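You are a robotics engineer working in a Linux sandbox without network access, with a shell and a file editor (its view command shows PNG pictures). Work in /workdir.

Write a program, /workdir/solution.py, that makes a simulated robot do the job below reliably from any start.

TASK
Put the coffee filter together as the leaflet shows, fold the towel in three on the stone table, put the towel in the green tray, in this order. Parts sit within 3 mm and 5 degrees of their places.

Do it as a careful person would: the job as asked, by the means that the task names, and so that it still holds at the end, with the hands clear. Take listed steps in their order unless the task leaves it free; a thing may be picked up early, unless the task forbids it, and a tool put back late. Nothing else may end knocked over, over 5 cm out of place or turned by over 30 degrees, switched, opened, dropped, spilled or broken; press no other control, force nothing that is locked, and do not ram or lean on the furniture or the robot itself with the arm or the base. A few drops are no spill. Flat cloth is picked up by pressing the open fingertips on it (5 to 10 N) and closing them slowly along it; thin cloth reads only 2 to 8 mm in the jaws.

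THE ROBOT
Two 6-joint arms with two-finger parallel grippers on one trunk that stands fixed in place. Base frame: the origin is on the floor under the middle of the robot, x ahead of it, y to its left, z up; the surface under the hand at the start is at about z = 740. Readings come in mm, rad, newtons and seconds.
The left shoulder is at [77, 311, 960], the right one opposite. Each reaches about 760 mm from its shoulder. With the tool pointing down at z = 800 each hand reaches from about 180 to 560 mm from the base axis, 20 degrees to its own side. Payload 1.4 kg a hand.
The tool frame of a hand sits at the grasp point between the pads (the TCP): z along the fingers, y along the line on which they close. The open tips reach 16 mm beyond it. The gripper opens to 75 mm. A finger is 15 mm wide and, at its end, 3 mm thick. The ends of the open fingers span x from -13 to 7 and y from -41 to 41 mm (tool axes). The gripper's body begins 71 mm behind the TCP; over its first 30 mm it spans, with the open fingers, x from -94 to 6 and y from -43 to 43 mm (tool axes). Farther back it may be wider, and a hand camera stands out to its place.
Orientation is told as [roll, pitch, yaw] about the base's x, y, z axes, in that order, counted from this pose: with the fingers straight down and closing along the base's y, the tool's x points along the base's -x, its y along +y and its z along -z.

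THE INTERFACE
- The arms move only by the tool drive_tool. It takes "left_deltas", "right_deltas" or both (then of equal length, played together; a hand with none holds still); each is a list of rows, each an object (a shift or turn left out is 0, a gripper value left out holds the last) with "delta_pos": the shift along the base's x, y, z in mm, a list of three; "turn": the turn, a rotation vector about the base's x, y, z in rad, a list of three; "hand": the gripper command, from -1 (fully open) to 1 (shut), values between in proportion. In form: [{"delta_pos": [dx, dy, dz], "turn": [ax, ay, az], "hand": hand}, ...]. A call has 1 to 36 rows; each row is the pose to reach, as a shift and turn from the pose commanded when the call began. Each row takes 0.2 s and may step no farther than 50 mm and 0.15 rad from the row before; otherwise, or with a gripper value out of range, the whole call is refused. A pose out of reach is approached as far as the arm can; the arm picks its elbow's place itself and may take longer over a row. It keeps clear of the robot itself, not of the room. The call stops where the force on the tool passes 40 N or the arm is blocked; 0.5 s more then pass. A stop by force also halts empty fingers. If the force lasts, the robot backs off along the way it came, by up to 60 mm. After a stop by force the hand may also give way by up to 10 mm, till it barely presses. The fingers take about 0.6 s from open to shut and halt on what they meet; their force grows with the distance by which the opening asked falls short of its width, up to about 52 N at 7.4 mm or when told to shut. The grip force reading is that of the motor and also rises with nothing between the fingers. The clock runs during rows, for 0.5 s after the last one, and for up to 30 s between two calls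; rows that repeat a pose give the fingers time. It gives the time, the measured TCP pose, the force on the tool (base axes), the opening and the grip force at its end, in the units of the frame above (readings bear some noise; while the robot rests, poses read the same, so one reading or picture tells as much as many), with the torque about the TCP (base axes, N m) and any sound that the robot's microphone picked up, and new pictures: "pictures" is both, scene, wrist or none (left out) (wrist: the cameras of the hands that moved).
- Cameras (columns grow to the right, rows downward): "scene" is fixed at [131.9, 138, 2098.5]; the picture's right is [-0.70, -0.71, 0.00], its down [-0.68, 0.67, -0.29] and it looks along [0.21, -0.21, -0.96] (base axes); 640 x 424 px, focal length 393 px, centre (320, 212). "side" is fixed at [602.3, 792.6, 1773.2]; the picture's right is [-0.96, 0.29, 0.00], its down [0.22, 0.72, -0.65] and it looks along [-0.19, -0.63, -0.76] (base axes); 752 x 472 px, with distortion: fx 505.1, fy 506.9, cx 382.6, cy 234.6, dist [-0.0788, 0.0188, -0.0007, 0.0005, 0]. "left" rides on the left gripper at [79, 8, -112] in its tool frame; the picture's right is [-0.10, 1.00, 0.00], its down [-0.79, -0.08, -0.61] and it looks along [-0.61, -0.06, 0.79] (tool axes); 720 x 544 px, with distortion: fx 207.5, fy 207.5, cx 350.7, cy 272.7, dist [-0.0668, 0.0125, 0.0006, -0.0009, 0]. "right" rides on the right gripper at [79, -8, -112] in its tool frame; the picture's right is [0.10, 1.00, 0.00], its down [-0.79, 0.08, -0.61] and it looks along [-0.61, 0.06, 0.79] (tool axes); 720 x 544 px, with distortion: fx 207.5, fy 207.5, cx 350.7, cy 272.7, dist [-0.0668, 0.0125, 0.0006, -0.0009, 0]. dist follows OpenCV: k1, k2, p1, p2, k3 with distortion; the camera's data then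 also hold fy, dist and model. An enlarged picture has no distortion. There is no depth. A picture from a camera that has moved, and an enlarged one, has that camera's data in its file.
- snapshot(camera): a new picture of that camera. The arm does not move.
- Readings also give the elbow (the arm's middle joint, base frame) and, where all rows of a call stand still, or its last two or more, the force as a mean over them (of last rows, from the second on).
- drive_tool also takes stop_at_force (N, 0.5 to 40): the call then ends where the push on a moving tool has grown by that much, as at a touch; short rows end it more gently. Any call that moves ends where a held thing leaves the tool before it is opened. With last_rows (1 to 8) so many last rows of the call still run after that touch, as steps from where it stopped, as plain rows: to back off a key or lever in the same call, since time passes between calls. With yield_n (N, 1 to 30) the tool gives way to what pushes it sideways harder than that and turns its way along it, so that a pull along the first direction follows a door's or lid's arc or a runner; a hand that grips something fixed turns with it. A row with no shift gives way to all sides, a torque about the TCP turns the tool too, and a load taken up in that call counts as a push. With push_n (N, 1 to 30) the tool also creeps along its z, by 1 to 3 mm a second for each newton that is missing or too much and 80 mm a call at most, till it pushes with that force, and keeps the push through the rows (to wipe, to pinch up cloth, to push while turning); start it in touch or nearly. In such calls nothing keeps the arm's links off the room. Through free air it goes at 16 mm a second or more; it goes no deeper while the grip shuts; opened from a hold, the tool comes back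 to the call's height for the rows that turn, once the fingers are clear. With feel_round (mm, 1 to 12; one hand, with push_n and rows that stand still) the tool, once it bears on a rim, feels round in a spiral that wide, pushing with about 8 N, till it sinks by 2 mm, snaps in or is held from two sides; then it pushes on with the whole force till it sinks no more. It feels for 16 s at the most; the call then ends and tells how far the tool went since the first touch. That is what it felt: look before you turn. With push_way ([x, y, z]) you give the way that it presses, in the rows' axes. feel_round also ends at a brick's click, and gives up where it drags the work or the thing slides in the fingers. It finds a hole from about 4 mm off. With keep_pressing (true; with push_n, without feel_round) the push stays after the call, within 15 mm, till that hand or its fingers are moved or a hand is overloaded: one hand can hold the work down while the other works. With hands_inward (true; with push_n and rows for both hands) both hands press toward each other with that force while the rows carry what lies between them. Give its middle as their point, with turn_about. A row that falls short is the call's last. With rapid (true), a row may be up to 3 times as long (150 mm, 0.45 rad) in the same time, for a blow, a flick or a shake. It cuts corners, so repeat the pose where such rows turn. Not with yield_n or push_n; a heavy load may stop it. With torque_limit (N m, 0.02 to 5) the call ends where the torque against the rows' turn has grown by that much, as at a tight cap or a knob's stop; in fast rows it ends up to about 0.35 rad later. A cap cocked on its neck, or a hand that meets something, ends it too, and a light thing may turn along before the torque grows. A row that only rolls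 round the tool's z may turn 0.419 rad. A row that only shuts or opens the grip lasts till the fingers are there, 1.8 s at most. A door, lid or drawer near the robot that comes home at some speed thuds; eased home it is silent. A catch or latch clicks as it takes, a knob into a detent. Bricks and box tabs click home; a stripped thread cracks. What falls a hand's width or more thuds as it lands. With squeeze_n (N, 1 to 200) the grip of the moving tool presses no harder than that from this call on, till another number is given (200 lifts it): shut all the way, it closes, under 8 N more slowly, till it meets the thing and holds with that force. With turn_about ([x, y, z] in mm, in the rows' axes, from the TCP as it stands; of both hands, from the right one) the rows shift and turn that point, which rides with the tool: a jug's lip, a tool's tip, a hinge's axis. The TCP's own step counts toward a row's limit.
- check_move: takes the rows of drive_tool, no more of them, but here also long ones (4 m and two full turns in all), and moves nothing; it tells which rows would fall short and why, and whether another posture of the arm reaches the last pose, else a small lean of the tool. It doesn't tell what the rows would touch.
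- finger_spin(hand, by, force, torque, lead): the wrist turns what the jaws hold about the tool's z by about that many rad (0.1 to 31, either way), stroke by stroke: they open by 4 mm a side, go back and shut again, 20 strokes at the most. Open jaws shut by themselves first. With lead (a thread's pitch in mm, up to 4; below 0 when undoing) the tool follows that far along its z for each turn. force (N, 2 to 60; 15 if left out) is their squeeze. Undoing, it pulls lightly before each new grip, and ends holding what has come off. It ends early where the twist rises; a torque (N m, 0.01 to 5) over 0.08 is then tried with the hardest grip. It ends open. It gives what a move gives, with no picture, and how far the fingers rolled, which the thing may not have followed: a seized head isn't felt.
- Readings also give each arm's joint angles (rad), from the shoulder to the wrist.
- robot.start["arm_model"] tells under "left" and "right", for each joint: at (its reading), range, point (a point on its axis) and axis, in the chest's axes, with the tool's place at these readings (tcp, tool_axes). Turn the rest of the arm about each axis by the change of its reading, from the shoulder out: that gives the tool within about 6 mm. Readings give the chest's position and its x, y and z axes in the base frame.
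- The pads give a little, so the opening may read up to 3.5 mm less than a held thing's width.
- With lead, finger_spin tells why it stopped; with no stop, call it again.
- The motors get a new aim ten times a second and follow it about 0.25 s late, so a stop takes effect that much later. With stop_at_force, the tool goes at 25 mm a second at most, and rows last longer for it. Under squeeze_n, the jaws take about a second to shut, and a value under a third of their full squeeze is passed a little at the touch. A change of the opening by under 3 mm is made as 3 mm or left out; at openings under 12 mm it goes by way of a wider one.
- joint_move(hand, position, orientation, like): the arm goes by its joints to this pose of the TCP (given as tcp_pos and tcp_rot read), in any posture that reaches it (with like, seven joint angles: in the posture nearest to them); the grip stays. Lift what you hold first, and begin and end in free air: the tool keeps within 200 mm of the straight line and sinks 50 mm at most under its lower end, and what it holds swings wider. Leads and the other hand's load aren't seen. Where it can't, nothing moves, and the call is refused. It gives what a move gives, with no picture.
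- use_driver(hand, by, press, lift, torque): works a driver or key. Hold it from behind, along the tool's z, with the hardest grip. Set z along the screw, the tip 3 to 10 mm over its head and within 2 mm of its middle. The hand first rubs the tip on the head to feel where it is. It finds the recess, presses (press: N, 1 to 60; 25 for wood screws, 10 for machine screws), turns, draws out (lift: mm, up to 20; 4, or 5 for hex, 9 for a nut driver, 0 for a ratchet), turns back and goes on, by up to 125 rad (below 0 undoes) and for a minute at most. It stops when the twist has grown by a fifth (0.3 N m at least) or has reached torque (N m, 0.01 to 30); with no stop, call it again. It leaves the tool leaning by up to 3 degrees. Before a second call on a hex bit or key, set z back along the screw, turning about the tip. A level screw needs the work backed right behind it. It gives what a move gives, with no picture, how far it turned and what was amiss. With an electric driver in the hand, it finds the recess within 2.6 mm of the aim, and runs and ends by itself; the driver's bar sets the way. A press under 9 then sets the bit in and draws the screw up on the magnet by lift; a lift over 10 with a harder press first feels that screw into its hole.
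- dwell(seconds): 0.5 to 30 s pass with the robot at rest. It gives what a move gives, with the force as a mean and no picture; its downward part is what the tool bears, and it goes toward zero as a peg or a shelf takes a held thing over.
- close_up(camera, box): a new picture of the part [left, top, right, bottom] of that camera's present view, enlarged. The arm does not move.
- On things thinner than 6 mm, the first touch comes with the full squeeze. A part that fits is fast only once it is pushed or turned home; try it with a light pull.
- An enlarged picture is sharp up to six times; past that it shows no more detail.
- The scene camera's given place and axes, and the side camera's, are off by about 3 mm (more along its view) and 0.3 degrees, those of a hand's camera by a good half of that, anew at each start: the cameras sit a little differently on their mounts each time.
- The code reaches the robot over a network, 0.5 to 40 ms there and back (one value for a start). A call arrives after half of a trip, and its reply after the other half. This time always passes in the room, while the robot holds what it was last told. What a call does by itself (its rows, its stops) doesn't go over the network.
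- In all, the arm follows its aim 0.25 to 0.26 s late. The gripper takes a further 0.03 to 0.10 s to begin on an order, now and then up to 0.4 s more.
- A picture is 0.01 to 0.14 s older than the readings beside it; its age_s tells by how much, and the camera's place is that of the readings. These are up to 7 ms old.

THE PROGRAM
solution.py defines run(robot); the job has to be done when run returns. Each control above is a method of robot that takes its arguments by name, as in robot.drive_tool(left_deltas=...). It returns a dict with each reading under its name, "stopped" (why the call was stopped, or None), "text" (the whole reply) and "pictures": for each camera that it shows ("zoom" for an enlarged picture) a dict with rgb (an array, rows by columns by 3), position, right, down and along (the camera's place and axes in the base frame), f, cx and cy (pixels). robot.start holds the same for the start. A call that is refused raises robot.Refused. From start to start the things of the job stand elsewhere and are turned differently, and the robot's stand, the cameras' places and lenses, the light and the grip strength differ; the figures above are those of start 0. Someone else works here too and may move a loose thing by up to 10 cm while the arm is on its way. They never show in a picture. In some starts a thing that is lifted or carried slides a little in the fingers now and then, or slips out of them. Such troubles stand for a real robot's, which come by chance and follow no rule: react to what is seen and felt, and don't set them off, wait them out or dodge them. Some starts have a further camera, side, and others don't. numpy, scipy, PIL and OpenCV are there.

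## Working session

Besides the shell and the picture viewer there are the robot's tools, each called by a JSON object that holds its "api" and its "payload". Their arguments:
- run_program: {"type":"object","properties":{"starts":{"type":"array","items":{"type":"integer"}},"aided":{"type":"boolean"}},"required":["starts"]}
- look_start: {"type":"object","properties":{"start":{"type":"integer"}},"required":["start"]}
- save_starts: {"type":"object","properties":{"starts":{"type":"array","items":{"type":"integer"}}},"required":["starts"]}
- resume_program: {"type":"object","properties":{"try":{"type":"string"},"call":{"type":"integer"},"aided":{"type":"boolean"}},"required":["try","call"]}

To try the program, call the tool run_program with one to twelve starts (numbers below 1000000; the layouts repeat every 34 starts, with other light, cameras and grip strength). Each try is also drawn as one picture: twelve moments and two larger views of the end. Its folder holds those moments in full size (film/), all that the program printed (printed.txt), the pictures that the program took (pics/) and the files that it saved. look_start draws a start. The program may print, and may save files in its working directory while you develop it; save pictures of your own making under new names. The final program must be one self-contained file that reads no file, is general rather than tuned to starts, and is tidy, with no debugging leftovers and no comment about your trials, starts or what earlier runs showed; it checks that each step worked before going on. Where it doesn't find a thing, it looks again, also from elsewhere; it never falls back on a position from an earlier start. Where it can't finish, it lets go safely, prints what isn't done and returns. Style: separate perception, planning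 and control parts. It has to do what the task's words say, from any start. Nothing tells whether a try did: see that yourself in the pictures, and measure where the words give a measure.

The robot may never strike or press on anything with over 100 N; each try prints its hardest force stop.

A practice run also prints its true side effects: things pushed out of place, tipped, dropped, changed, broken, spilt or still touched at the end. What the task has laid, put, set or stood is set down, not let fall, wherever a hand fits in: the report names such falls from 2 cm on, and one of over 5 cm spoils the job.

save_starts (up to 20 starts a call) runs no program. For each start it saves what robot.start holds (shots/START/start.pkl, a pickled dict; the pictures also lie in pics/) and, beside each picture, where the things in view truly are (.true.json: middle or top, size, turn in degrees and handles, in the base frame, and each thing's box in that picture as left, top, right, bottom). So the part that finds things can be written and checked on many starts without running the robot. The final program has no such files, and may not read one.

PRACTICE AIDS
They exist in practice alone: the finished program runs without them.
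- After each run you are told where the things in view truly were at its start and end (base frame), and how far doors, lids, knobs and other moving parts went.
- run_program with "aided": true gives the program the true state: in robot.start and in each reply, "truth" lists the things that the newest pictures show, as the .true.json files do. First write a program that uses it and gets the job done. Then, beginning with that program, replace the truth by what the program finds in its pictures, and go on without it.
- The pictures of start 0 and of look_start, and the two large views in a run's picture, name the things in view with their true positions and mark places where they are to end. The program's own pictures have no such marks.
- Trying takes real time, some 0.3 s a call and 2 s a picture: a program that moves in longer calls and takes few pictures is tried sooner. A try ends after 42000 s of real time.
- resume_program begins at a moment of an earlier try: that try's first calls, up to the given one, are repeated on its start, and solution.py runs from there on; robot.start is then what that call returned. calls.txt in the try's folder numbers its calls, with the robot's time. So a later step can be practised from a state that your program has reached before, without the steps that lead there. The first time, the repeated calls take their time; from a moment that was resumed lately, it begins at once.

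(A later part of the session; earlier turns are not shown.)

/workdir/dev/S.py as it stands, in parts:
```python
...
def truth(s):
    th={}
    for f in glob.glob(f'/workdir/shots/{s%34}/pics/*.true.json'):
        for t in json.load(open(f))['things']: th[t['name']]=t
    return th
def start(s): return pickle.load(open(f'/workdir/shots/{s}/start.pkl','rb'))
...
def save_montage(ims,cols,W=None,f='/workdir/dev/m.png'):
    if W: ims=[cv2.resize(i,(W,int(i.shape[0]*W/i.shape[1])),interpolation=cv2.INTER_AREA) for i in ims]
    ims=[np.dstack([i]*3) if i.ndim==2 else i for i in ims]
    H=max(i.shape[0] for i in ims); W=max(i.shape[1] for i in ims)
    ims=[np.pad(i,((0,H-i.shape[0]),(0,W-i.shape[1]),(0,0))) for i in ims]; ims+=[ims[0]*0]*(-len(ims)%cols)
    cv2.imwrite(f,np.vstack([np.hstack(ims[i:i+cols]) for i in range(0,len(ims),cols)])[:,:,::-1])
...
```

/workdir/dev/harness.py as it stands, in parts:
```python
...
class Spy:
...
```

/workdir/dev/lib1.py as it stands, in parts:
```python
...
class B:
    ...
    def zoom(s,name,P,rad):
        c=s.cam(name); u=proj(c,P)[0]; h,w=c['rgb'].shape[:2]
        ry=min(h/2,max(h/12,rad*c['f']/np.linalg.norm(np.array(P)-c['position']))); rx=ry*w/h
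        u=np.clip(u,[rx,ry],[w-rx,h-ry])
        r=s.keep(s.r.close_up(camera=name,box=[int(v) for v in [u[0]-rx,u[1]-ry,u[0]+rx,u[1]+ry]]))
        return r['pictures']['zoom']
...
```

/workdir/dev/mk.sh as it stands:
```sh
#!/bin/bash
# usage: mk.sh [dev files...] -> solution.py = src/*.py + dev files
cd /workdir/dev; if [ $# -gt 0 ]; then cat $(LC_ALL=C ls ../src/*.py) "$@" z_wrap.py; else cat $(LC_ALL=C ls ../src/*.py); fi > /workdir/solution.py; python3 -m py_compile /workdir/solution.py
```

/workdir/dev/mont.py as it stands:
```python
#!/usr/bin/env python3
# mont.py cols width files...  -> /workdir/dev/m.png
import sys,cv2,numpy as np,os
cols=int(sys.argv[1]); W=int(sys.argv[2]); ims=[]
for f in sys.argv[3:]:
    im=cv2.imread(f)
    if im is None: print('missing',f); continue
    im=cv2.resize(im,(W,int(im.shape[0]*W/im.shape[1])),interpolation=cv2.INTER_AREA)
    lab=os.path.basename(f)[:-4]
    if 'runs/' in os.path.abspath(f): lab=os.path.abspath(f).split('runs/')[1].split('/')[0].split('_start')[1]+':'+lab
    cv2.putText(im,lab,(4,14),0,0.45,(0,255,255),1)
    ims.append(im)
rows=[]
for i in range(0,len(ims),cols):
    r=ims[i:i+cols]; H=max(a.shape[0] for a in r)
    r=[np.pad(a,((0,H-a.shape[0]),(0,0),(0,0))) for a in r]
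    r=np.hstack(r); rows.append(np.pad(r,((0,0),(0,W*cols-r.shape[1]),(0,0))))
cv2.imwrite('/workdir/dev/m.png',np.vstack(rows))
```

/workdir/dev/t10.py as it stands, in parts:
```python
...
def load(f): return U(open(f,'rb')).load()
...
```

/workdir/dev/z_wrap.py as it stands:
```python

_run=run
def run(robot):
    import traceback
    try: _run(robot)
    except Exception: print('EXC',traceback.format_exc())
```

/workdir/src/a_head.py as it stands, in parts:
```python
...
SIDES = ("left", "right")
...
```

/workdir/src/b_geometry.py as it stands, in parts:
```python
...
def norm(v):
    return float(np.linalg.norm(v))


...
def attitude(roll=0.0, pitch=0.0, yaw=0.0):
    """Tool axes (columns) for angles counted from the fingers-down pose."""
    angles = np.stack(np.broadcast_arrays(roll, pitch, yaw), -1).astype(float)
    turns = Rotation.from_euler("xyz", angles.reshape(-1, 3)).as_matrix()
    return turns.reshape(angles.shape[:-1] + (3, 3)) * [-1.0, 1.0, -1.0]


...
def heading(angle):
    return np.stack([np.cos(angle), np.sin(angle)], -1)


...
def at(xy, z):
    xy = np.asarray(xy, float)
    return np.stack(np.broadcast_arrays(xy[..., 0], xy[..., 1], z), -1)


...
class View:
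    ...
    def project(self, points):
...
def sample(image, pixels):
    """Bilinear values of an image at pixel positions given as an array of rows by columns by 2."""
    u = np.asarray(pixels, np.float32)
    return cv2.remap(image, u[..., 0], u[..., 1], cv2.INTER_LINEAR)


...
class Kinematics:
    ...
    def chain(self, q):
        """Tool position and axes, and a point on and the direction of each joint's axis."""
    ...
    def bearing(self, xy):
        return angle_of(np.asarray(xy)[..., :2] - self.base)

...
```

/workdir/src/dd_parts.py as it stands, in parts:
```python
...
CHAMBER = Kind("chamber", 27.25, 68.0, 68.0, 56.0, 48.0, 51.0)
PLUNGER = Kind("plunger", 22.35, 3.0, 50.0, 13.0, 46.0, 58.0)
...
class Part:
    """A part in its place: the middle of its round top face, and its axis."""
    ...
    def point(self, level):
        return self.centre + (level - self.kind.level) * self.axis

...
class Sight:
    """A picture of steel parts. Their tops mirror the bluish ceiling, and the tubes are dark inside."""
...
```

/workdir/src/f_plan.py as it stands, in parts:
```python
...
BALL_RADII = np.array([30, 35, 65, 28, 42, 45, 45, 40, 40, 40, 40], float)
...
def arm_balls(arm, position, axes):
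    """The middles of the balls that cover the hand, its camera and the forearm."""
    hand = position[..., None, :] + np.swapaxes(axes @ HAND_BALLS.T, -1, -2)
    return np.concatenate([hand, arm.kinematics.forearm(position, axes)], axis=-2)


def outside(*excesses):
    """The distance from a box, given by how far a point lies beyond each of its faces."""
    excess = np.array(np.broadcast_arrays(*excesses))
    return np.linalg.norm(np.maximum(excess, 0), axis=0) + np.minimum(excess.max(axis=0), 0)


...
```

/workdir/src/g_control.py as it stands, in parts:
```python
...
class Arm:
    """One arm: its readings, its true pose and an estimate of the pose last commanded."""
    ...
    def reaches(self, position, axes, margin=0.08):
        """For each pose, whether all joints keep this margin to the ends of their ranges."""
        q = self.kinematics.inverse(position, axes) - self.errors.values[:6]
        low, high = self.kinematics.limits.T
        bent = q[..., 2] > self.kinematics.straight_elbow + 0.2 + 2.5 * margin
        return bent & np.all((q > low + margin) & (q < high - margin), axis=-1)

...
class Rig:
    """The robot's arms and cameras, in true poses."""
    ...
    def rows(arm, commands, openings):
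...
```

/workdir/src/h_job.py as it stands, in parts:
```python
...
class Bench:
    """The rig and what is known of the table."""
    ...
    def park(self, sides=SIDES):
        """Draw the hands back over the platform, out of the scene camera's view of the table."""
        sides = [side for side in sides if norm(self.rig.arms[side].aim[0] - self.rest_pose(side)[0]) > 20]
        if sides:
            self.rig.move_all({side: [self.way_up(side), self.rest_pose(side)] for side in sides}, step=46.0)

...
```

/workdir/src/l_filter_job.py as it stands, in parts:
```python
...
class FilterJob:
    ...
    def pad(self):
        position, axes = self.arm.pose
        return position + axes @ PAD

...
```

```bash
cd /workdir/dev; cat S.py off.py t10.py; cat > t15.py <<'E'
from S import *
import glob,pickle
np.set_printoptions(precision=4,suppress=True,linewidth=200)
st=pickle.load(open('/workdir/shots/0/start.pkl','rb'))
for f in sorted(glob.glob('/workdir/runs/017_*/stiff.pkl')):
    s=int(f.split('start')[1].split('/')[0]); st=pickle.load(open('/workdir/shots/%d/start.pkl'%(s%34),'rb'))
    D=pickle.load(open(f,'rb'))
    for side in SIDES:
        K=Arm(side,st).kinematics; R=[d for d in D if d[0]==side]
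        if len(R)<10: continue
        T=[];E=[];M=[]
        for a,b in zip(R,R[1:]):
            p,r,pts,ax=K.chain(b[2]); tau=np.einsum('ij,ij->i',ax,np.cross((p-pts)/1000,b[3])+b[4])
            T.append(tau); E.append(b[1]-b[2]); M.append(b[2]-a[2])
        T,E,M=map(np.array,(T,E,M))
        fr=[np.median(-T[abs(M[:,j])>.03,j]*np.sign(M[abs(M[:,j])>.03,j])) for j in range(6)]
        fe=[np.median(E[abs(M[:,j])>.03,j]*np.sign(M[abs(M[:,j])>.03,j])) for j in range(6)]
        print(s,side[0],len(R),'tau',np.round(fr,2),'lead',np.array(fe),'corr',np.round([np.corrcoef(T[:,j],E[:,j])[0,1] for j in range(6)],2))
E
python3 t15.py
```

```text
# loads the current src modules into one namespace:  from S import *
import glob as _g, json, os, pickle, sys, time, glob
for _f in sorted(_g.glob('/workdir/src/*.py')): exec(compile(open(_f).read(),_f,'exec'),globals())
np.set_printoptions(precision=2,suppress=True,linewidth=170)
def truth(s):
    th={}
    for f in glob.glob(f'/workdir/shots/{s%34}/pics/*.true.json'):
        for t in json.load(open(f))['things']: th[t['name']]=t
    return th
def start(s): return pickle.load(open(f'/workdir/shots/{s}/start.pkl','rb'))
def loadv(f):
    f=f[:-4] if f.endswith('.png') else f
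    j=f+'.json' if os.path.exists(f+'.json') else os.path.join(os.path.dirname(f),'000_'+f.split('_')[-1]+'.json')
    c=json.load(open(j)); c['rgb']=cv2.imread(f+'.png')[:,:,::-1].copy(); return View(c)
def save_montage(ims,cols,W=None,f='/workdir/dev/m.png'):
    if W: ims=[cv2.resize(i,(W,int(i.shape[0]*W/i.shape[1])),interpolation=cv2.INTER_AREA) for i in ims]
    ims=[np.dstack([i]*3) if i.ndim==2 else i for i in ims]
    H=max(i.shape[0] for i in ims); W=max(i.shape[1] for i in ims)
    ims=[np.pad(i,((0,H-i.shape[0]),(0,W-i.shape[1]),(0,0))) for i in ims]; ims+=[ims[0]*0]*(-len(ims)%cols)
    cv2.imwrite(f,np.vstack([np.hstack(ims[i:i+cols]) for i in range(0,len(ims),cols)])[:,:,::-1])
sys.modules['<run_path>']=sys.modules[__name__]
from S import *
class R0:
    def __init__(s,st): s.start=st
def setup(s):
    T=truth(s); st=start(s); rig=Rig(R0(st)); B=Bench(rig)
    sc=View(st['pictures']['scene'])
    def slab(n,tn):
        if tn in T: return np.r_[T[tn]['centre'][:2],np.radians(T[tn]['yaw']+90)]
        return find_slab(sc,n)
    B.slabs={'tray':slab('tray','green tray'),'board':slab('board','coffee filter board')}
    for h in SIDES: rig.arms[h].aim=B.rest_pose(h)
    posts=[(*T[n]['centre'][:2],32.,895. if 'cup' in n else 825.) for n in T if 'filter' in n and 'board' not in n]
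    B.posts=posts
    return T,rig,B,sc
from S import *
import glob,pickle,sys,types
import S
sys.modules.setdefault('solution',S)
class U(pickle.Unpickler):
    def find_class(s,m,n):
        return getattr(S,n) if hasattr(S,n) and not m.startswith('numpy') else super().find_class(m,n)
def load(f): return U(open(f,'rb')).load()
if __name__=='__main__':
  for f in sorted(glob.glob('../runs/019_start*/p_*.pkl')):
    view,tc,rec,T,off,pose=load(f)
    print(f[8:],'tilt %.2f'%np.arccos(-pose[1][2,2]),[(p.kind.name,a[0],round(p.seen,2),np.round((p.centre-pose[0])@pose[1]).tolist()) for g,a,p in rec if a[0]<10])
0 l 14 tau [-0.07  0.18  0.27  0.01  0.03  0.03] lead [-0.0035 -0.0019 -0.0014  0.0211  0.0077  0.0112] corr [ 0.28  0.21  0.09 -0.04 -0.52 -0.34]
1 l 14 tau [-0.15  0.06  0.2   0.24  0.09  0.  ] lead [-0.005   0.0008 -0.0008  0.0132  0.0104  0.0011] corr [-0.25 -0.28  0.38 -0.55 -0.47 -0.27]
10 l 13 tau [ 0.03  0.12 -0.01  0.03  0.1  -0.02] lead [-0.0014  0.0037 -0.0044  0.0147  0.0202  0.0017] corr [ 0.14 -0.19  0.36  0.19 -0.48 -0.31]
10 r 10 tau [ 0.02 -0.02  0.14  0.34 -0.08  0.01] lead [-0.0002  0.0019  0.0021  0.0158  0.0234  0.0008] corr [-0.16  0.39  0.31  0.25  0.2  -0.29]
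18 l 11 tau [-0.08 -0.01 -0.44  0.2   0.07 -0.01] lead [ 0.0091  0.0071  0.006   0.0174  0.0148 -0.0019] corr [-0.   -0.02  0.47 -0.56 -0.42  0.1 ]
22 l 16 tau [-0.02  0.05  0.97  0.55 -0.02  0.01] lead [-0.0053  0.0037  0.0048  0.0241 -0.      0.006 ] corr [ 0.19  0.56  0.39  0.01 -0.2  -0.44]
3 l 12 tau [-0.01  0.13  0.48  0.22  0.07 -0.01] lead [-0.0011  0.0064  0.008   0.0158  0.0059  0.0148] corr [ 0.1   0.16 -0.11  0.07 -0.12 -0.13]
7 l 22 tau [ 0.   -0.04  0.1   0.34 -0.02  0.  ] lead [-0.0008  0.0032 -0.0011  0.0125  0.0017  0.0053] corr [ 0.11  0.04  0.18  0.02  0.27 -0.37]
7 r 14 tau [ 0.1   0.06  0.46  0.32 -0.04  0.02] lead [0.0026 0.0031 0.0044 0.013  0.0155 0.0121] corr [-0.24  0.59 -0.62  0.5  -0.04 -0.51]
```

```bash
cd /workdir/dev; cat > t14.py <<'E'
from t10 import *
def knob(sight,plunger):
    spokes=at(heading(np.linspace(0,2*np.pi,24,endpoint=False)),0)[:,None]*np.arange(4.0,7.6,0.5)[:,None]
    best=0
    for shift in itertools.product(np.arange(-5,5.1,1),repeat=2):
        d=sample(sight.dark,sight.view.project(plunger.point(PLUNGER.height)+at(shift,0)+spokes))
        best=max(best,np.percentile(np.ptp(d,axis=1),15))
    return best
ims=[]
for f in sorted(glob.glob('../runs/021_*/k_*.pkl')):
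    v,tc,p=load(f); s=Sight(v,tc); print(f[8:],round(knob(s,p),3))
    u=v.project(p.point(50)).astype(int); im=np.clip(v.rgb*1.6,0,255).astype(np.uint8); ims.append(np.pad(im,((150,150),(150,150),(0,0)))[u[1]:u[1]+300,u[0]:u[0]+300])
for f in sorted(glob.glob('../runs/020_start*/p_*.pkl')):
    view,tc,rec,T,off,pose=load(f)
    if len(rec)==1 and rec[0][2].kind.name=='chamber' and rec[0][1][0]==9 and rec[0][2].seen>.5:
        top=rec[0][2]; p=Part(PLUNGER,top.point(PLUNGER.seat+3-CHAMBER.seat),top.axis); inside=norm(np.array(T['filter plunger']['centre'][:2])-T['pierced filter chamber']['centre'][:2])<15
        print('neg' if not inside else 'pos',f[8:],round(knob(Sight(view,tc),p),3))
        u=view.project(p.point(50)).astype(int); im=np.clip(view.rgb*1.6,0,255).astype(np.uint8); ims.append(np.pad(im,((150,150),(150,150),(0,0)))[u[1]:u[1]+300,u[0]:u[0]+300])
save_montage(ims[:24],8,200)
E
python3 t14.py
```

```text
021_start10/k_306.pkl 0.176
021_start10/k_333.pkl 0.19
021_start10/k_355.pkl 0.183
021_start10/k_379.pkl 0.19
021_start10/k_400.pkl 0.172
021_start11/k_349.pkl 0.179
021_start11/k_372.pkl 0.181
021_start11/k_396.pkl 0.191
021_start11/k_420.pkl 0.199
021_start11/k_441.pkl 0.237
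021_start13/k_189.pkl 0.299
021_start14/k_206.pkl 0.707
021_start16/k_375.pkl 0.245
021_start26/k_182.pkl 0.183
021_start26/k_200.pkl 0.167
021_start26/k_218.pkl 0.168
021_start26/k_239.pkl 0.185
021_start26/k_257.pkl 0.172
021_start29/k_346.pkl 0.178
021_start3/k_158.pkl 0.165
021_start3/k_180.pkl 0.173
021_start3/k_201.pkl 0.184
021_start3/k_225.pkl 0.205
021_start3/k_246.pkl 0.176
021_start31/k_248.pkl 0.282
021_start31/k_269.pkl 0.204
021_start31/k_293.pkl 0.272
021_start31/k_314.pkl 0.255
021_start31/k_335.pkl 0.182
neg 020_start0/p_101.pkl 0.052
neg 020_start13/p_093.pkl 0.031
neg 020_start17/p_098.pkl 0.054
neg 020_start19/p_091.pkl 0.051
neg 020_start26/p_086.pkl 0.046
neg 020_start5/p_065.pkl 0.063
```

View /workdir/dev/m.png

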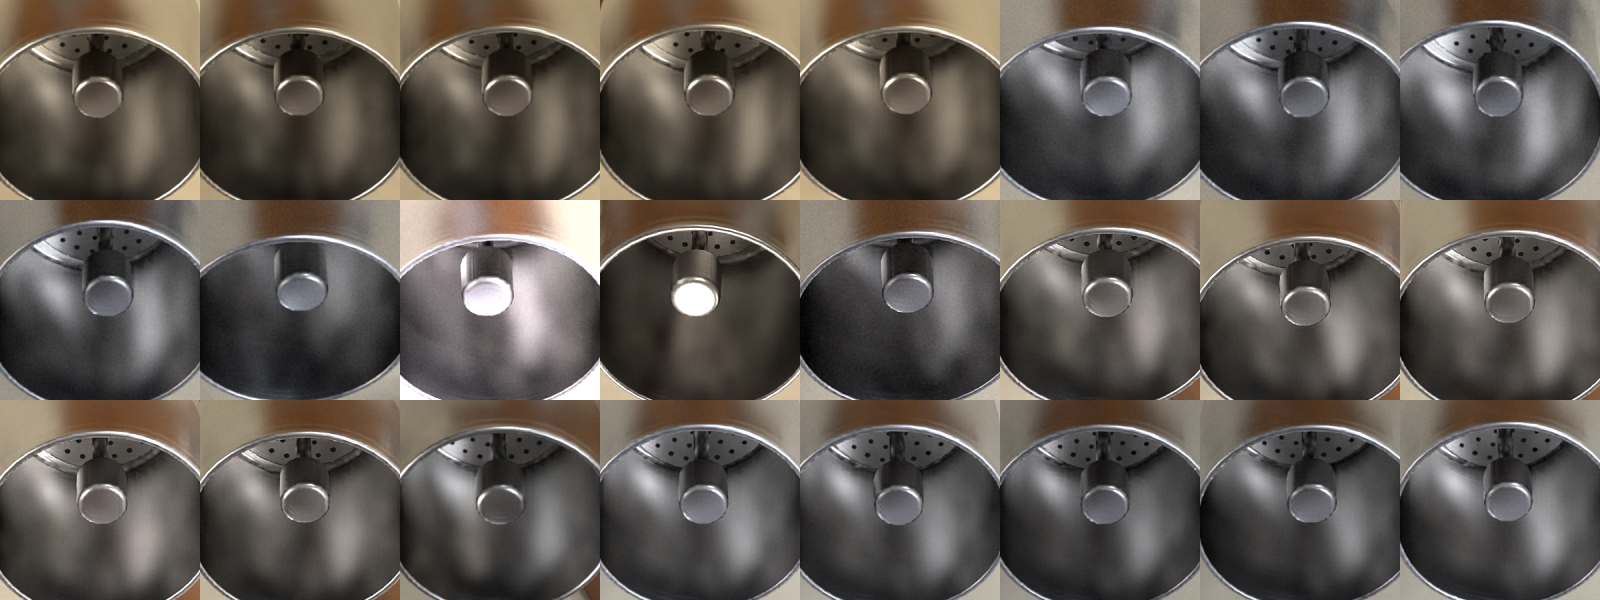

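```bash
cd /workdir/runs; grep check_move 021_start17/log.txt | cut -d' ' -f2- | cut -c1-250 | sed 's/[0-9]\+/N/g' | sort | uniq -c | sort -rn | head -6; grep check_move 021_start17/log.txt | head -3 | cut -c1-420; grep check_move 021_start29/log.txt | cut -d' ' -f2- | cut -c1-250 | sed 's/[0-9]\+/N/g' | sort | uniq -c | sort -rn | head -3;  grep -B6 -A2 "force" 021_start11/log.txt | grep -B6 -A2 -i "stopped" | cut -c1-330 | head -20; grep -E "TRACK.* lid|in_place" 021_start14/log.txt | grep -B1 in_place | cut -c1-150 | head -24
```

```text
   2064 check_move left hand would fall short: row N (row N: the arm would meet the robot's body; short by N.N mm and N.N rad; no clear posture reaches the last pose from here; it does with the tool turned by [N.N, N.N, -N.N] rad ab
   1376 check_move left hand would fall short: row N (row N: the arm would meet the robot's body; short by N.N mm and N.N rad; no clear posture reaches the last pose from here; it does with the tool turned by [-N.N, N.N, -N.N] rad a
   1032 check_move left hand would fall short: row N (row N: the arm would meet the robot's body; short by N.N mm and N.N rad; no clear posture reaches the last pose from here)
    344 check_move left hand would fall short: row N (row N: the arm would meet the robot's body; short by N.N mm and N.N rad; no clear posture reaches the last pose from here; it does with the tool turned by [N.N, N.N, N.N] rad about
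    344 check_move left hand would fall short: row N (row N: the arm would meet the robot's body; short by N.N mm and N.N rad; no clear posture reaches the last pose from here; it does with the tool turned by [N.N, N.N, -N.N] rad abo
#201 check_move left hand would fall short: row 2 (row 2: the arm would meet the robot's body; short by 62.0 mm and 0.0 rad; no clear posture reaches the last pose from here; it does with the tool turned by [0.087, 0.524, 0.0] rad about
#202 check_move left hand would fall short: row 2 (row 2: the arm would meet the robot's body; short by 69.0 mm and 0.0 rad; no clear posture reaches the last pose from here)
#203 check_move left hand would fall short: row 2 (row 2: the arm would meet the robot's body; short by 66.0 mm and 0.0 rad; no clear posture reaches the last pose from here; it does with the tool turned by [-0.035, 0.524, -0.035] rad a
     53 check_move left hand would fall short: row N (row N: the arm would meet the robot's body; short by N.N mm and N.N rad; no clear posture reaches the last pose from here)
     39 check_move left hand would fall short: row N, N (row N: the arm would meet the robot's body; short by N.N mm and N.N rad; no clear posture reaches the last pose from here)
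      4 check_move left hand would fall short: row N, N (row N: the arm would meet the robot's body; short by N.N mm and N.N rad; no clear posture reaches the last pose from here; it does with the tool turned by [N.N, N.N, -N.N] r
#223 check_move left hand would fall short: row 2 (row 2: the arm would meet the robot's body; short by 42.0 mm and 0.0 rad; no clear posture reaches the last pose from here; it does with the tool turned by [0.262, 0.436, -0.105] rad ab
#224 check_move left hand would fall short: row 2 (row 2: the arm would meet the robot's body; short by 24.0 mm and 0.0 rad; no clear posture reaches the last pose from here; it does with the tool turned by [-0.175, 0.192, -0.035] rad a
#225 check_move left hand would fall short: row 2 (row 2: the arm would meet the robot's body; short by 45.0 mm and 0.0 rad; no clear posture reaches the last pose from here; it does with the tool turned by [-0.017, 0.471, -0.227] rad a
#226 check_move left hand would fall short: row 2 (row 2: the arm would meet the robot's body; short by 36.0 mm and 0.0 rad; no clear posture reaches the last pose from here; it does with the tool turned by [0.035, 0.227, -0.105] rad ab
#227 check_move left hand would fall short: row 2 (row 2: the arm would meet the robot's body; short by 37.0 mm and 0.0 rad; no clear posture reaches the last pose from here; it does with the tool turned by [-0.192, 0.489, 0.052] rad ab
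#228 check_move left hand would fall short: row 2 (row 2: the arm would meet the robot's body; short by 35.0 mm and 0.0 rad; no clear posture reaches the last pose from here; it does with the tool turned by [0.175, 0.454, -0.209] rad ab
#230 t=185/301 l[11] [206.8, 251.1, 869.2] F[-0.8, 0.3, -1.5] op 36.8  stops so far: 1, the hardest at 52 N stopped in row 11 (left hand): the force on the tool passed its limit at 52 N (the readings are from after the stop); the commanded pose is now the measured one
TRACK #232 plunger seen 0.57 moved [-1.9  0.4  0.9] tilt 13.1/15 err [-3.7  1.   4.5]
#233 t=187/304 l[4] [198.6, 248.2, 815.7] F[-1.0, 0.3, 0.3] op 36.8  stops so far: 1, the hardest at 52 N
--
#241 t=197/316 l[1] [214.9, 246.3, 805.8] F[1.3, -0.2, 0.0] op 10.9 {'squeeze_n': 20.0} stops so far: 1, the hardest at 52 N
#242 t=198/318 l[2] [215.3, 247.2, 806.0] F[1.6, -1.5, 0.3] op 10.7 {'squeeze_n': 45.0} stops so far: 1, the hardest at 52 N
#243 t=199/320 l[3] [209.3, 246.4, 827.2] F[1.2, 1.0, -1.7] op 10.7  stops so far: 1, the hardest at 52 N
TRACK #245 plunger seen 0.79 moved [-1.4  2.3 -1.2] tilt 8.2/14 err [0.3 1.3 3.7]
#246 t=202/327 l[6] [258.9, 245.3, 820.0] F[-2.5, 0.0, 0.7] op 10.7  stops so far: 1, the hardest at 52 N
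#248 t=203/330 l[1] [256.2, 244.9, 819.0] F[-2.5, 0.7, 0.8] op 10.7  stops so far: 1, the hardest at 52 N
#250 t=206/335 l[2] [254.0, 246.0, 812.4] F[0.3, -0.1, -2.2] op 10.8 {'stop_at_force': 10.0} stops so far: 1, the hardest at 52 N stopped in row 2 (left hand): the force on the tool changed by as much as was asked; the commanded pose now lies on the row's line, as far along as the tool got
#251 t=207/336 l[2] [254.6, 246.1, 813.2] F[2.1, -1.0, -0.6] op 19.8  stops so far: 1, the hardest at 52 N
#252 t=209/339 l[10] [255.1, 245.5, 915.3] F[0.3, -0.1, -1.7] op 19.8  stops so far: 1, the hardest at 52 N
TRACK #104 lid seen 0.59 moved [-25.4 -28.9  49.8] tilt 2.6/0 err [-55.6  88.3  47.8]
STEP in_place ['chamber'] True built 1 ['plunger', 'lid']
STEP in_place ['plunger'] True built 2 ['lid']
--
TRACK #238 lid seen 0.87 moved [ 1.2 -0.6  1. ] tilt 3.7/0 err [ 0.1 -3.6  5.1]
STEP in_place ['lid'] False built 3 []
--
TRACK #286 lid seen 1.00 moved [-0.1  0.8  0.1] tilt 1.2/0 err [ 0.7 -1.2  4.4]
STEP in_place ['lid'] False built 3 []
--
TRACK #329 lid seen 1.00 moved [0.5 2.4 0.1] tilt 0.9/0 err [ 0.1 -0.5  4.5]
STEP in_place ['lid'] False built 3 []
--
TRACK #369 lid seen 0.90 moved [-0.7  1.2  0.7] tilt 1.2/0 err [ 0.4 -1.1  4.8]
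STEP in_place ['lid'] False built 3 []
--
TRACK #412 lid seen 1.00 moved [ 1.1  1.4 -0.6] tilt 0.9/0 err [-0.1 -1.3  3.9]
STEP in_place ['lid'] False built 3 []
--
TRACK #458 lid seen 0.96 moved [1.3 0.5 0.3] tilt 1.2/0 err [ 0.4 -1.9  4.7]
STEP in_place ['lid'] False built 3 []
--
TRACK #503 lid seen 0.99 moved [ 1.4  1.5 -0.1] tilt 0.9/0 err [ 1.3 -2.1  4.2]
STEP in_place ['lid'] False built 3 []
```

```bash
cd /workdir/dev; python3 - <<'E'
from S import *
ims=[]
for s in (17,11):
    st=start(s)
    for c in ('side','scene'):
        if c in st['pictures']: ims.append(np.clip(st['pictures'][c]['rgb']*1.3,0,255).astype(np.uint8))
    T=truth(s); print(s,{n:(T[n]['centre'],T[n].get('tilt')) for n in T if 'filter' in n})
save_montage(ims,2,752)
E
sed -n '/#2[12][0-9] /p' ../runs/021_start11/log.txt | grep -v check_move | cut -c1-200 | tail -5
```

```text
17 {'plain filter cup': ([533.0, 164.0, 776.0], 16), 'pierced filter chamber': ([339.0, 163.0, 782.0], 0), 'filter plunger': ([216.0, 98.0, 771.0], 19), 'filter lid': ([409.0, 165.0, 761.0], 0), 'coffee filter board': ([374.0, 164.0, 744.0], 0)}
11 {'plain filter cup': ([534.0, 152.0, 777.0], 0), 'pierced filter chamber': ([382.0, 264.0, 782.0], 0), 'filter plunger': ([221.0, 244.0, 770.0], 15), 'filter lid': ([521.0, 233.0, 761.0], 0), 'coffee filter board': ([385.0, 204.0, 744.0], 0)}
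```

View /workdir/dev/m.png

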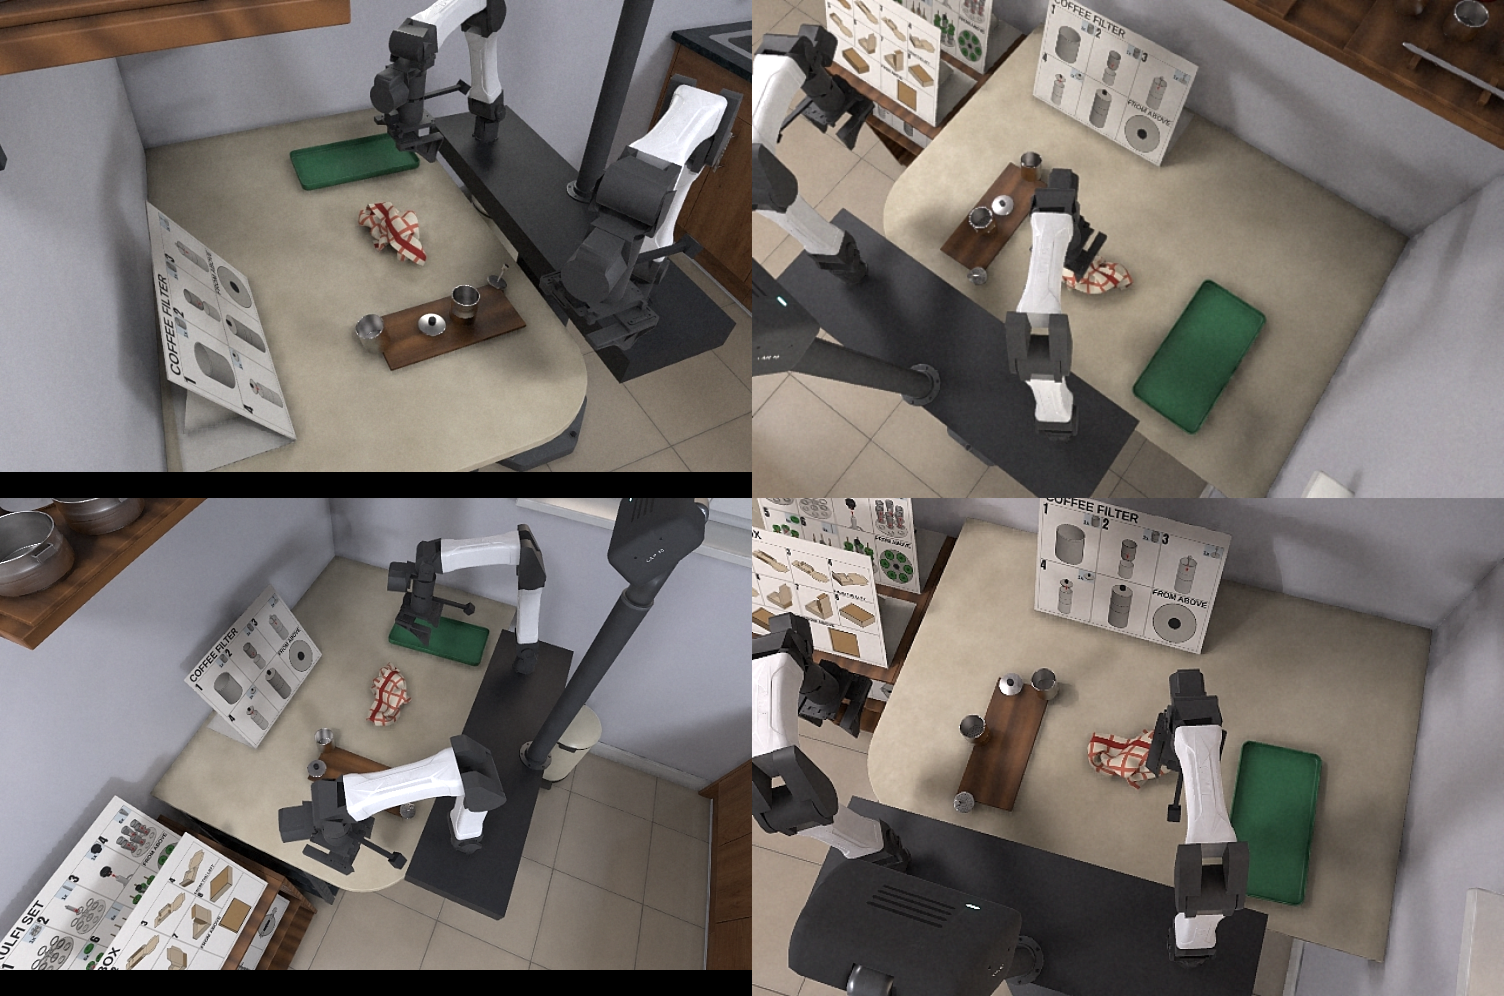

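```bash
cd /workdir/runs/021_start11; grep -E "^#2(1[5-9]|2[0-9]|3[0-3]) " log.txt | grep -v check_move | cut -c1-150; ls pics | sed -n 1,400p | grep -E "^(2[0-4])" | head -20; ls film; cd /workdir/dev; python3 - <<'E'
from S import *
import glob
for f in sorted(glob.glob('/workdir/runs/021_start11/pics/*zoom.json')):
    c=json.load(open(f))
    if c['position'][0]<170 and c['position'][2]<1100: print(f[-14:],c['position'],c['along'],c['right'])
st=start(11); print(st['arm_model']['left']['range'],st['arm_model']['left']['point'])
E
```

```text
#230 t=185/301 l[11] [206.8, 251.1, 869.2] F[-0.8, 0.3, -1.5] op 36.8  stops so far: 1, the hardest at 52 N stopped in row 11 (left hand): the force o
#233 t=187/304 l[4] [198.6, 248.2, 815.7] F[-1.0, 0.3, 0.3] op 36.8  stops so far: 1, the hardest at 52 N
207_zoom.json
207_zoom.png
210_zoom.json
210_zoom.png
211_left.json
211_left.png
216_zoom.json
216_zoom.png
00_0s.png
01_20s.png
02_43s.png
03_67s.png
04_90s.png
05_116s.png
06_137s.png
07_171s.png
08_213s.png
09_265s.png
10_327s.png
11_393s.png
/069_zoom.json [137.2, 276.4, 1001.0] [0.5687, -0.2221, -0.792] [0.4151, 0.9087, 0.0432]
/259_zoom.json [110.1, 238.6, 968.3] [0.7171, 0.1117, -0.688] [-0.2256, 0.9712, -0.0775]
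/273_zoom.json [154.3, 229.1, 952.6] [0.4388, 0.1386, -0.8878] [-0.1779, 0.9819, 0.0654]
/288_zoom.json [159.0, 283.6, 922.1] [0.7289, -0.2447, -0.6393] [0.2997, 0.9537, -0.0232]
/304_zoom.json [153.6, 286.9, 918.0] [0.7248, -0.2354, -0.6475] [0.2869, 0.9576, -0.0271]
/320_zoom.json [135.9, 280.4, 1019.1] [0.7384, -0.2481, -0.6271] [0.3539, 0.934, 0.0473]
/398_zoom.json [104.5, 261.9, 1043.5] [0.3775, -0.4665, -0.7999] [0.8124, 0.5815, 0.0442]
/401_zoom.json [93.3, 273.0, 1044.7] [0.3731, -0.4188, -0.8279] [0.7497, 0.6617, 0.0031]
/404_zoom.json [114.3, 220.3, 1040.0] [0.3287, -0.5132, -0.7928] [0.868, 0.495, 0.0395]
/425_zoom.json [90.2, 271.3, 1049.2] [0.3697, -0.4061, -0.8357] [0.7736, 0.6326, 0.0347]
[[-2.58309, 3.01942], [-1.53589, 2.05949], [0.0, 0.0], [0.03491, 3.05433], [-1.53589, 1.53589], [0.03491, 3.10669], [-2.05949, 2.05949]] [[60.0, 300.0, -40.9], [77.0, 310.5, 0.0], [77.0, 310.5, 0.0], [96.0, 322.2, 263.1], [310.5, 455.0, 260.8], [343.4, 475.4, 186.4], [309.4, 454.6, 151.5]]
```

```bash
cd /workdir/runs/021_start11; sed -n 216,234p calls.txt | tr '\n' ';'; echo; grep -n "#230" -B12 log.txt | grep -v check_move | cut -c1-140; python3 - <<'E'
import glob,json
for f in sorted(glob.glob('pics/2[0-4]*zoom.json')):
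    c=json.load(open(f)); print(f[-14:],c['position'],c['along'],c['right'])
E
grep check_move log.txt | cut -c1-130 | head
```

```text
216 181.8 s check_move;217 181.8 s check_move;218 181.8 s check_move;219 181.8 s check_move;220 181.8 s check_move;221 181.8 s check_move;222 181.9 s check_move;223 181.9 s check_move;224 181.9 s check_move;225 181.9 s check_move;226 181.9 s check_move;227 181.9 s check_move;228 181.9 s check_move;229 181.9 s check_move;230 184.8 s drive_tool;231 185.8 s dwell;232 185.8 s close_up;233 187.2 s drive_tool;234 188.2 s dwell;
167:#230 t=185/301 l[11] [206.8, 251.1, 869.2] F[-0.8, 0.3, -1.5] op 36.8  stops so far: 1, the hardest at 52 N stopped in row 11 (left hand
/207_zoom.json [419.7, 195.2, 966.8] [0.7252, -0.2344, -0.6475] [0.3191, 0.9477, 0.0144]
/210_zoom.json [411.1, 196.7, 941.1] [0.791, -0.2421, -0.5619] [0.3145, 0.9487, 0.0341]
/216_zoom.json [410.7, 196.6, 970.6] [0.7914, -0.2359, -0.5639] [0.312, 0.9492, 0.0407]
#190 check_move left hand would fall short: row 2 (row 2: the arm would meet the robot's body; short by 43.0 mm and 0.0 rad; no cl
#191 check_move left hand would fall short: row 2 (row 2: the arm would meet the robot's body; short by 35.0 mm and 0.0 rad; no cl
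#192 check_move left hand would fall short: row 2 (row 2: the arm would meet the robot's body; short by 37.0 mm and 0.0 rad; no cl
#193 check_move left hand would fall short: row 2 (row 2: the arm would meet the robot's body; short by 36.0 mm and 0.0 rad; no cl
#194 check_move left hand would fall short: row 2 (row 2: the arm would meet the robot's body; short by 32.0 mm and 0.0 rad; no cl
#195 check_move left hand would fall short: row 2 (row 2: the arm would meet the robot's body; short by 40.0 mm and 0.0 rad; no cl
#196 check_move left hand would fall short: row 2 (row 2: the arm would meet the robot's body; short by 44.0 mm and 0.0 rad; no cl
#197 check_move left hand would fall short: row 2 (row 2: the arm would meet the robot's body; short by 45.0 mm and 0.0 rad; no cl
#198 check_move left hand would fall short: row 2 (row 2: the arm would meet the robot's body; short by 36.0 mm and 0.0 rad; no cl
#199 check_move left hand would fall short: row 2 (row 2: the arm would meet the robot's body; short by 35.0 mm and 0.0 rad; no cl
```

```bash
cd /workdir/runs/021_start11; ls pics | tr '\n' ' ' | sed 's/[0-9]*_[a-z]*.json//g'; echo; python3 - <<'E'
import glob,json
for f in sorted(glob.glob('pics/1[6-9]*zoom.json')):
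    c=json.load(open(f)); print(f[-14:],c['position'],c['along'],c['right'])
E
sed -n 120,127p log.txt | cut -c1-150; cd /workdir/dev; python3 mont.py 2 700 ../runs/021_start11/p_232.jpg ../runs/021_start11/film/08_213s.png
```

```text
 000_left.png  000_right.png  000_scene.png  000_side.png  003_scene.png  006_left.png  010_left.png  013_left.png  017_left.png  020_left.png  024_left.png  027_left.png  032_right.png  036_right.png  039_right.png  043_right.png  047_right.png  050_right.png  054_right.png  059_zoom.png  062_zoom.png  066_zoom.png  069_zoom.png  073_zoom.png  077_zoom.png  093_zoom.png  103_zoom.png  108_zoom.png  118_zoom.png  125_zoom.png  138_zoom.png  145_zoom.png  149_zoom.png  150_left.png  154_zoom.png  158_zoom.png  173_zoom.png  180_zoom.png  187_zoom.png  197_zoom.png  207_zoom.png  210_zoom.png  211_left.png  216_zoom.png  259_zoom.png  273_zoom.png  283_zoom.png  288_zoom.png  304_zoom.png  317_zoom.png  320_zoom.png  324_zoom.png  327_zoom.png  331_zoom.png  343_zoom.png  347_zoom.png  352_zoom.png  362_zoom.png  367_zoom.png  377_zoom.png  378_left.png  382_zoom.png  385_zoom.png  388_zoom.png  391_zoom.png  395_zoom.png  398_zoom.png  401_zoom.png  404_zoom.png  409_zoom.png  413_left.png  416_zoom.png  419_zoom.png  422_zoom.png  425_zoom.png  429_zoom.png  432_zoom.png  435_zoom.png  438_left.png  441_zoom.png  444_zoom.png  447_zoom.png  451_zoom.png  454_zoom.png  457_zoom.png  460_zoom.png  463_left.png  466_zoom.png  469_zoom.png  473_zoom.png  476_zoom.png  479_zoom.png  482_zoom.png 
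/173_zoom.json [385.2, 202.2, 945.3] [0.8465, -0.2826, -0.4512] [0.3424, 0.9379, 0.0551]
/180_zoom.json [405.3, 200.8, 978.3] [0.7741, -0.2754, -0.57] [0.3563, 0.9338, 0.0328]
/187_zoom.json [417.7, 195.0, 966.6] [0.7192, -0.2344, -0.6541] [0.3216, 0.9468, 0.0143]
/197_zoom.json [421.5, 195.0, 970.2] [0.7319, -0.2355, -0.6395] [0.3179, 0.948, 0.0148]
TRACK #184 chamber seen 0.92 moved [ 2.8 -0.4 -0.1] tilt 0.5/1 err [-1.6  1.9 -3.5]
NOTE #185 slip_on [ 5.4 -0.3 -0.6] {'cha': ([0, 0, 57], 1)} cup [521. 163. 777.] 0
#186 t=180/291 l[2] [516.6, 164.5, 858.2] F[5.6, -1.7, 0.0] op 75.0 
#187 t=181/292 l[3] [517.0, 164.0, 888.2] F[0.1, 0.4, -1.8] op 75.0 
TRACK #189 chamber seen 0.93 moved [ 6.  -0.1 -0.2] tilt 0.6/0 err [-2.6  1.9 -2.2]
STEP in_place ['chamber'] True built 1 ['plunger', 'lid']
STEP leave ['chamber'] True built 2 ['plunger', 'lid']
STEP add ['chamber'] True built 2 ['plunger', 'lid']
```

View /workdir/dev/m.png

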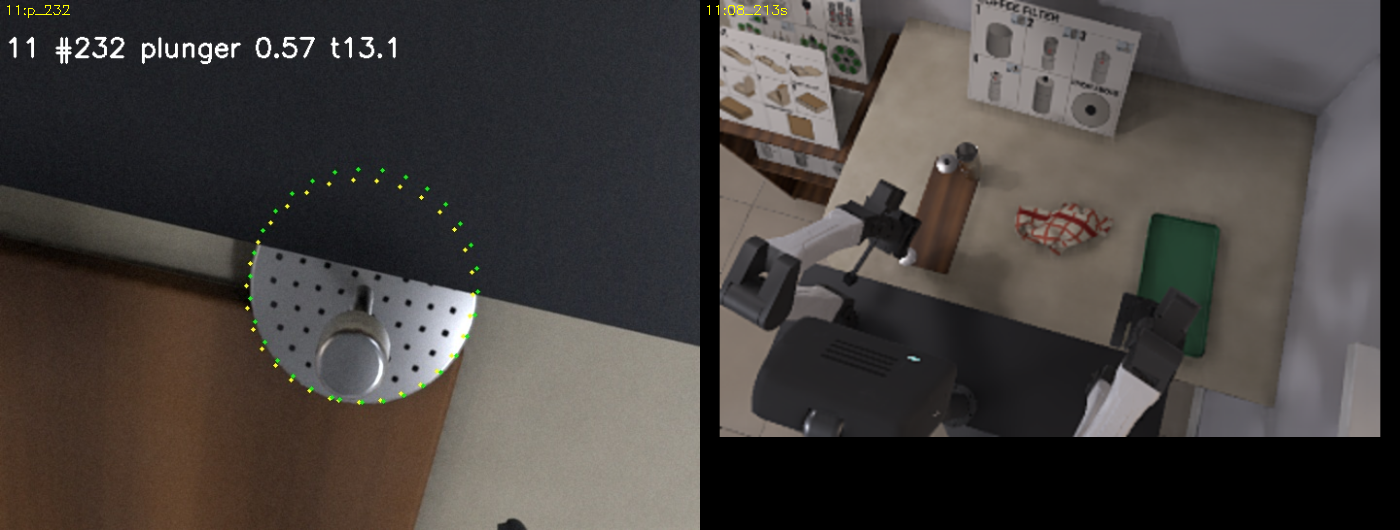

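```bash
cd /workdir/dev; cat > e15.py <<'E'
def run(robot):
    spy=Spy(robot); rig=Rig(spy); B=Bench(rig); B.park(); rng=np.random.default_rng(1); arm=rig.arms['left']; D=[]
    while len(D)<2500:
        p=rng.uniform([175,-60,765],[290,400,900]); yaw=arm.kinematics.bearing(p)+rng.uniform(-1.9,1.9); r=attitude(rng.uniform(-.3,.3),-rng.uniform(-.6,.7),yaw)
        if not arm.reaches(p,r) or not arm.reaches(at(p,1000),r): continue
        commands=[c for c,_ in arm.commands([(at(p,1000),r,None),(p,r,None)],0.0)]
        D.append((p,r,robot.check_move(left_deltas=rig.rows(arm,commands,[None]*2))['text']))
    pickle.dump(D,open('probe.pkl','wb'))
E
./mk.sh harness.py e15.py
```

```text
(no output)
```

{"api": "run_program", "payload": {"starts": [17], "aided": true}}

```text
start 17: the program ran to its end; ended at 80 s after 2501 calls; force stops 0; side effects: none; picture: runs/022_start17/film.png
truly, at the start (base frame, mm): plain filter cup middle [533.0, 164.0, 776.0], turned -52.0 degrees; pierced filter chamber middle [339.0, 163.0, 782.0], turned 92.0 degrees; filter plunger middle [216.0, 98.0, 771.0], turned 155.0 degrees; filter lid middle [409.0, 165.0, 761.0], turned 92.0 degrees; towel middle [385.0, -124.0, 770.0], its own corners [[435.0, -132.0, 741.0], [400.0, -218.0, 741.0], [434.0, -193.0, 776.0], [354.0, -11.0, 741.0]], 16% lying open; stone table top [545.0, -150.0, 740.0], turned -90.0 degrees; towel tray top [376.0, -465.0, 744.0], turned -90.0 degrees; coffee filter board middle [374.0, 164.0, 744.0], turned -88.0 degrees; green tray middle [376.0, -465.0, 751.0], turned -90.0 degrees
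truly, at the end (base frame, mm): plain filter cup middle [533.0, 164.0, 776.0], turned -52.0 degrees; pierced filter chamber middle [339.0, 163.0, 782.0], turned 92.0 degrees; filter plunger middle [216.0, 98.0, 771.0], turned 155.0 degrees; filter lid middle [409.0, 165.0, 761.0], turned 92.0 degrees; towel middle [385.0, -124.0, 770.0], its own corners [[435.0, -132.0, 741.0], [400.0, -218.0, 741.0], [434.0, -193.0, 776.0], [354.0, -11.0, 741.0]], 16% lying open; stone table top [545.0, -150.0, 740.0], turned -90.0 degrees; towel tray top [376.0, -465.0, 744.0], turned -90.0 degrees; green tray middle [376.0, -465.0, 751.0], turned -90.0 degrees; coffee filter board middle [374.0, 164.0, 744.0], turned -88.0 degrees
```

```bash
cd /workdir/dev; cat > t16.py <<'E'
from S import *
import re,collections
import matplotlib; matplotlib.use('Agg'); import matplotlib.pyplot as plt
D=pickle.load(open('../runs/022_start17/probe.pkl','rb')); arm=Arm('left',start(17))
P=np.array([d[0] for d in D]); R=np.array([d[1] for d in D]); bad=np.array(['short' in d[2] for d in D])
print(collections.Counter(re.sub(r'[-0-9.]+','N',d[2].split('\n')[0][:110]) for d in D).most_common(6))
balls=arm_balls(arm,P,R); x,y,z=np.moveaxis(balls,-1,0)
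g1=outside(x-150,abs(y)-420,z-850)-BALL_RADII; g2=outside(np.hypot(x-60,y-300)-40,z-1000)-BALL_RADII
fig,ax=plt.subplots(2,3,figsize=(15,9)); ax=ax.ravel()
ax[0].scatter(g1.min(1),g2.min(1),c=bad,s=5,cmap='coolwarm'); ax[0].set_xlabel('platform'); ax[0].set_ylabel('post')
m=(g2.min(1)>40)
for i,k in enumerate((3,2,1,0)):
    mm=m&(g1.argmin(1)==k); ax[1+i].scatter(x[mm,k],z[mm,k],c=bad[mm],s=5,cmap='coolwarm',vmin=0,vmax=1); ax[1+i].set_title('ball %d'%k)
m=g1.min(1)>30; ax[5].scatter(np.hypot(x-60,y-300)[m,3],z[m,3],c=bad[m],s=5,cmap='coolwarm')
plt.tight_layout(); plt.savefig('m.png',dpi=80)
E
python3 t16.py
```

```text
Traceback (most recent call last):
  File "/workdir/dev/t16.py", line 3, in <module>
    import matplotlib; matplotlib.use('Agg'); import matplotlib.pyplot as plt
    ^^^^^^^^^^^^^^^^^
ModuleNotFoundError: No module named 'matplotlib'
```

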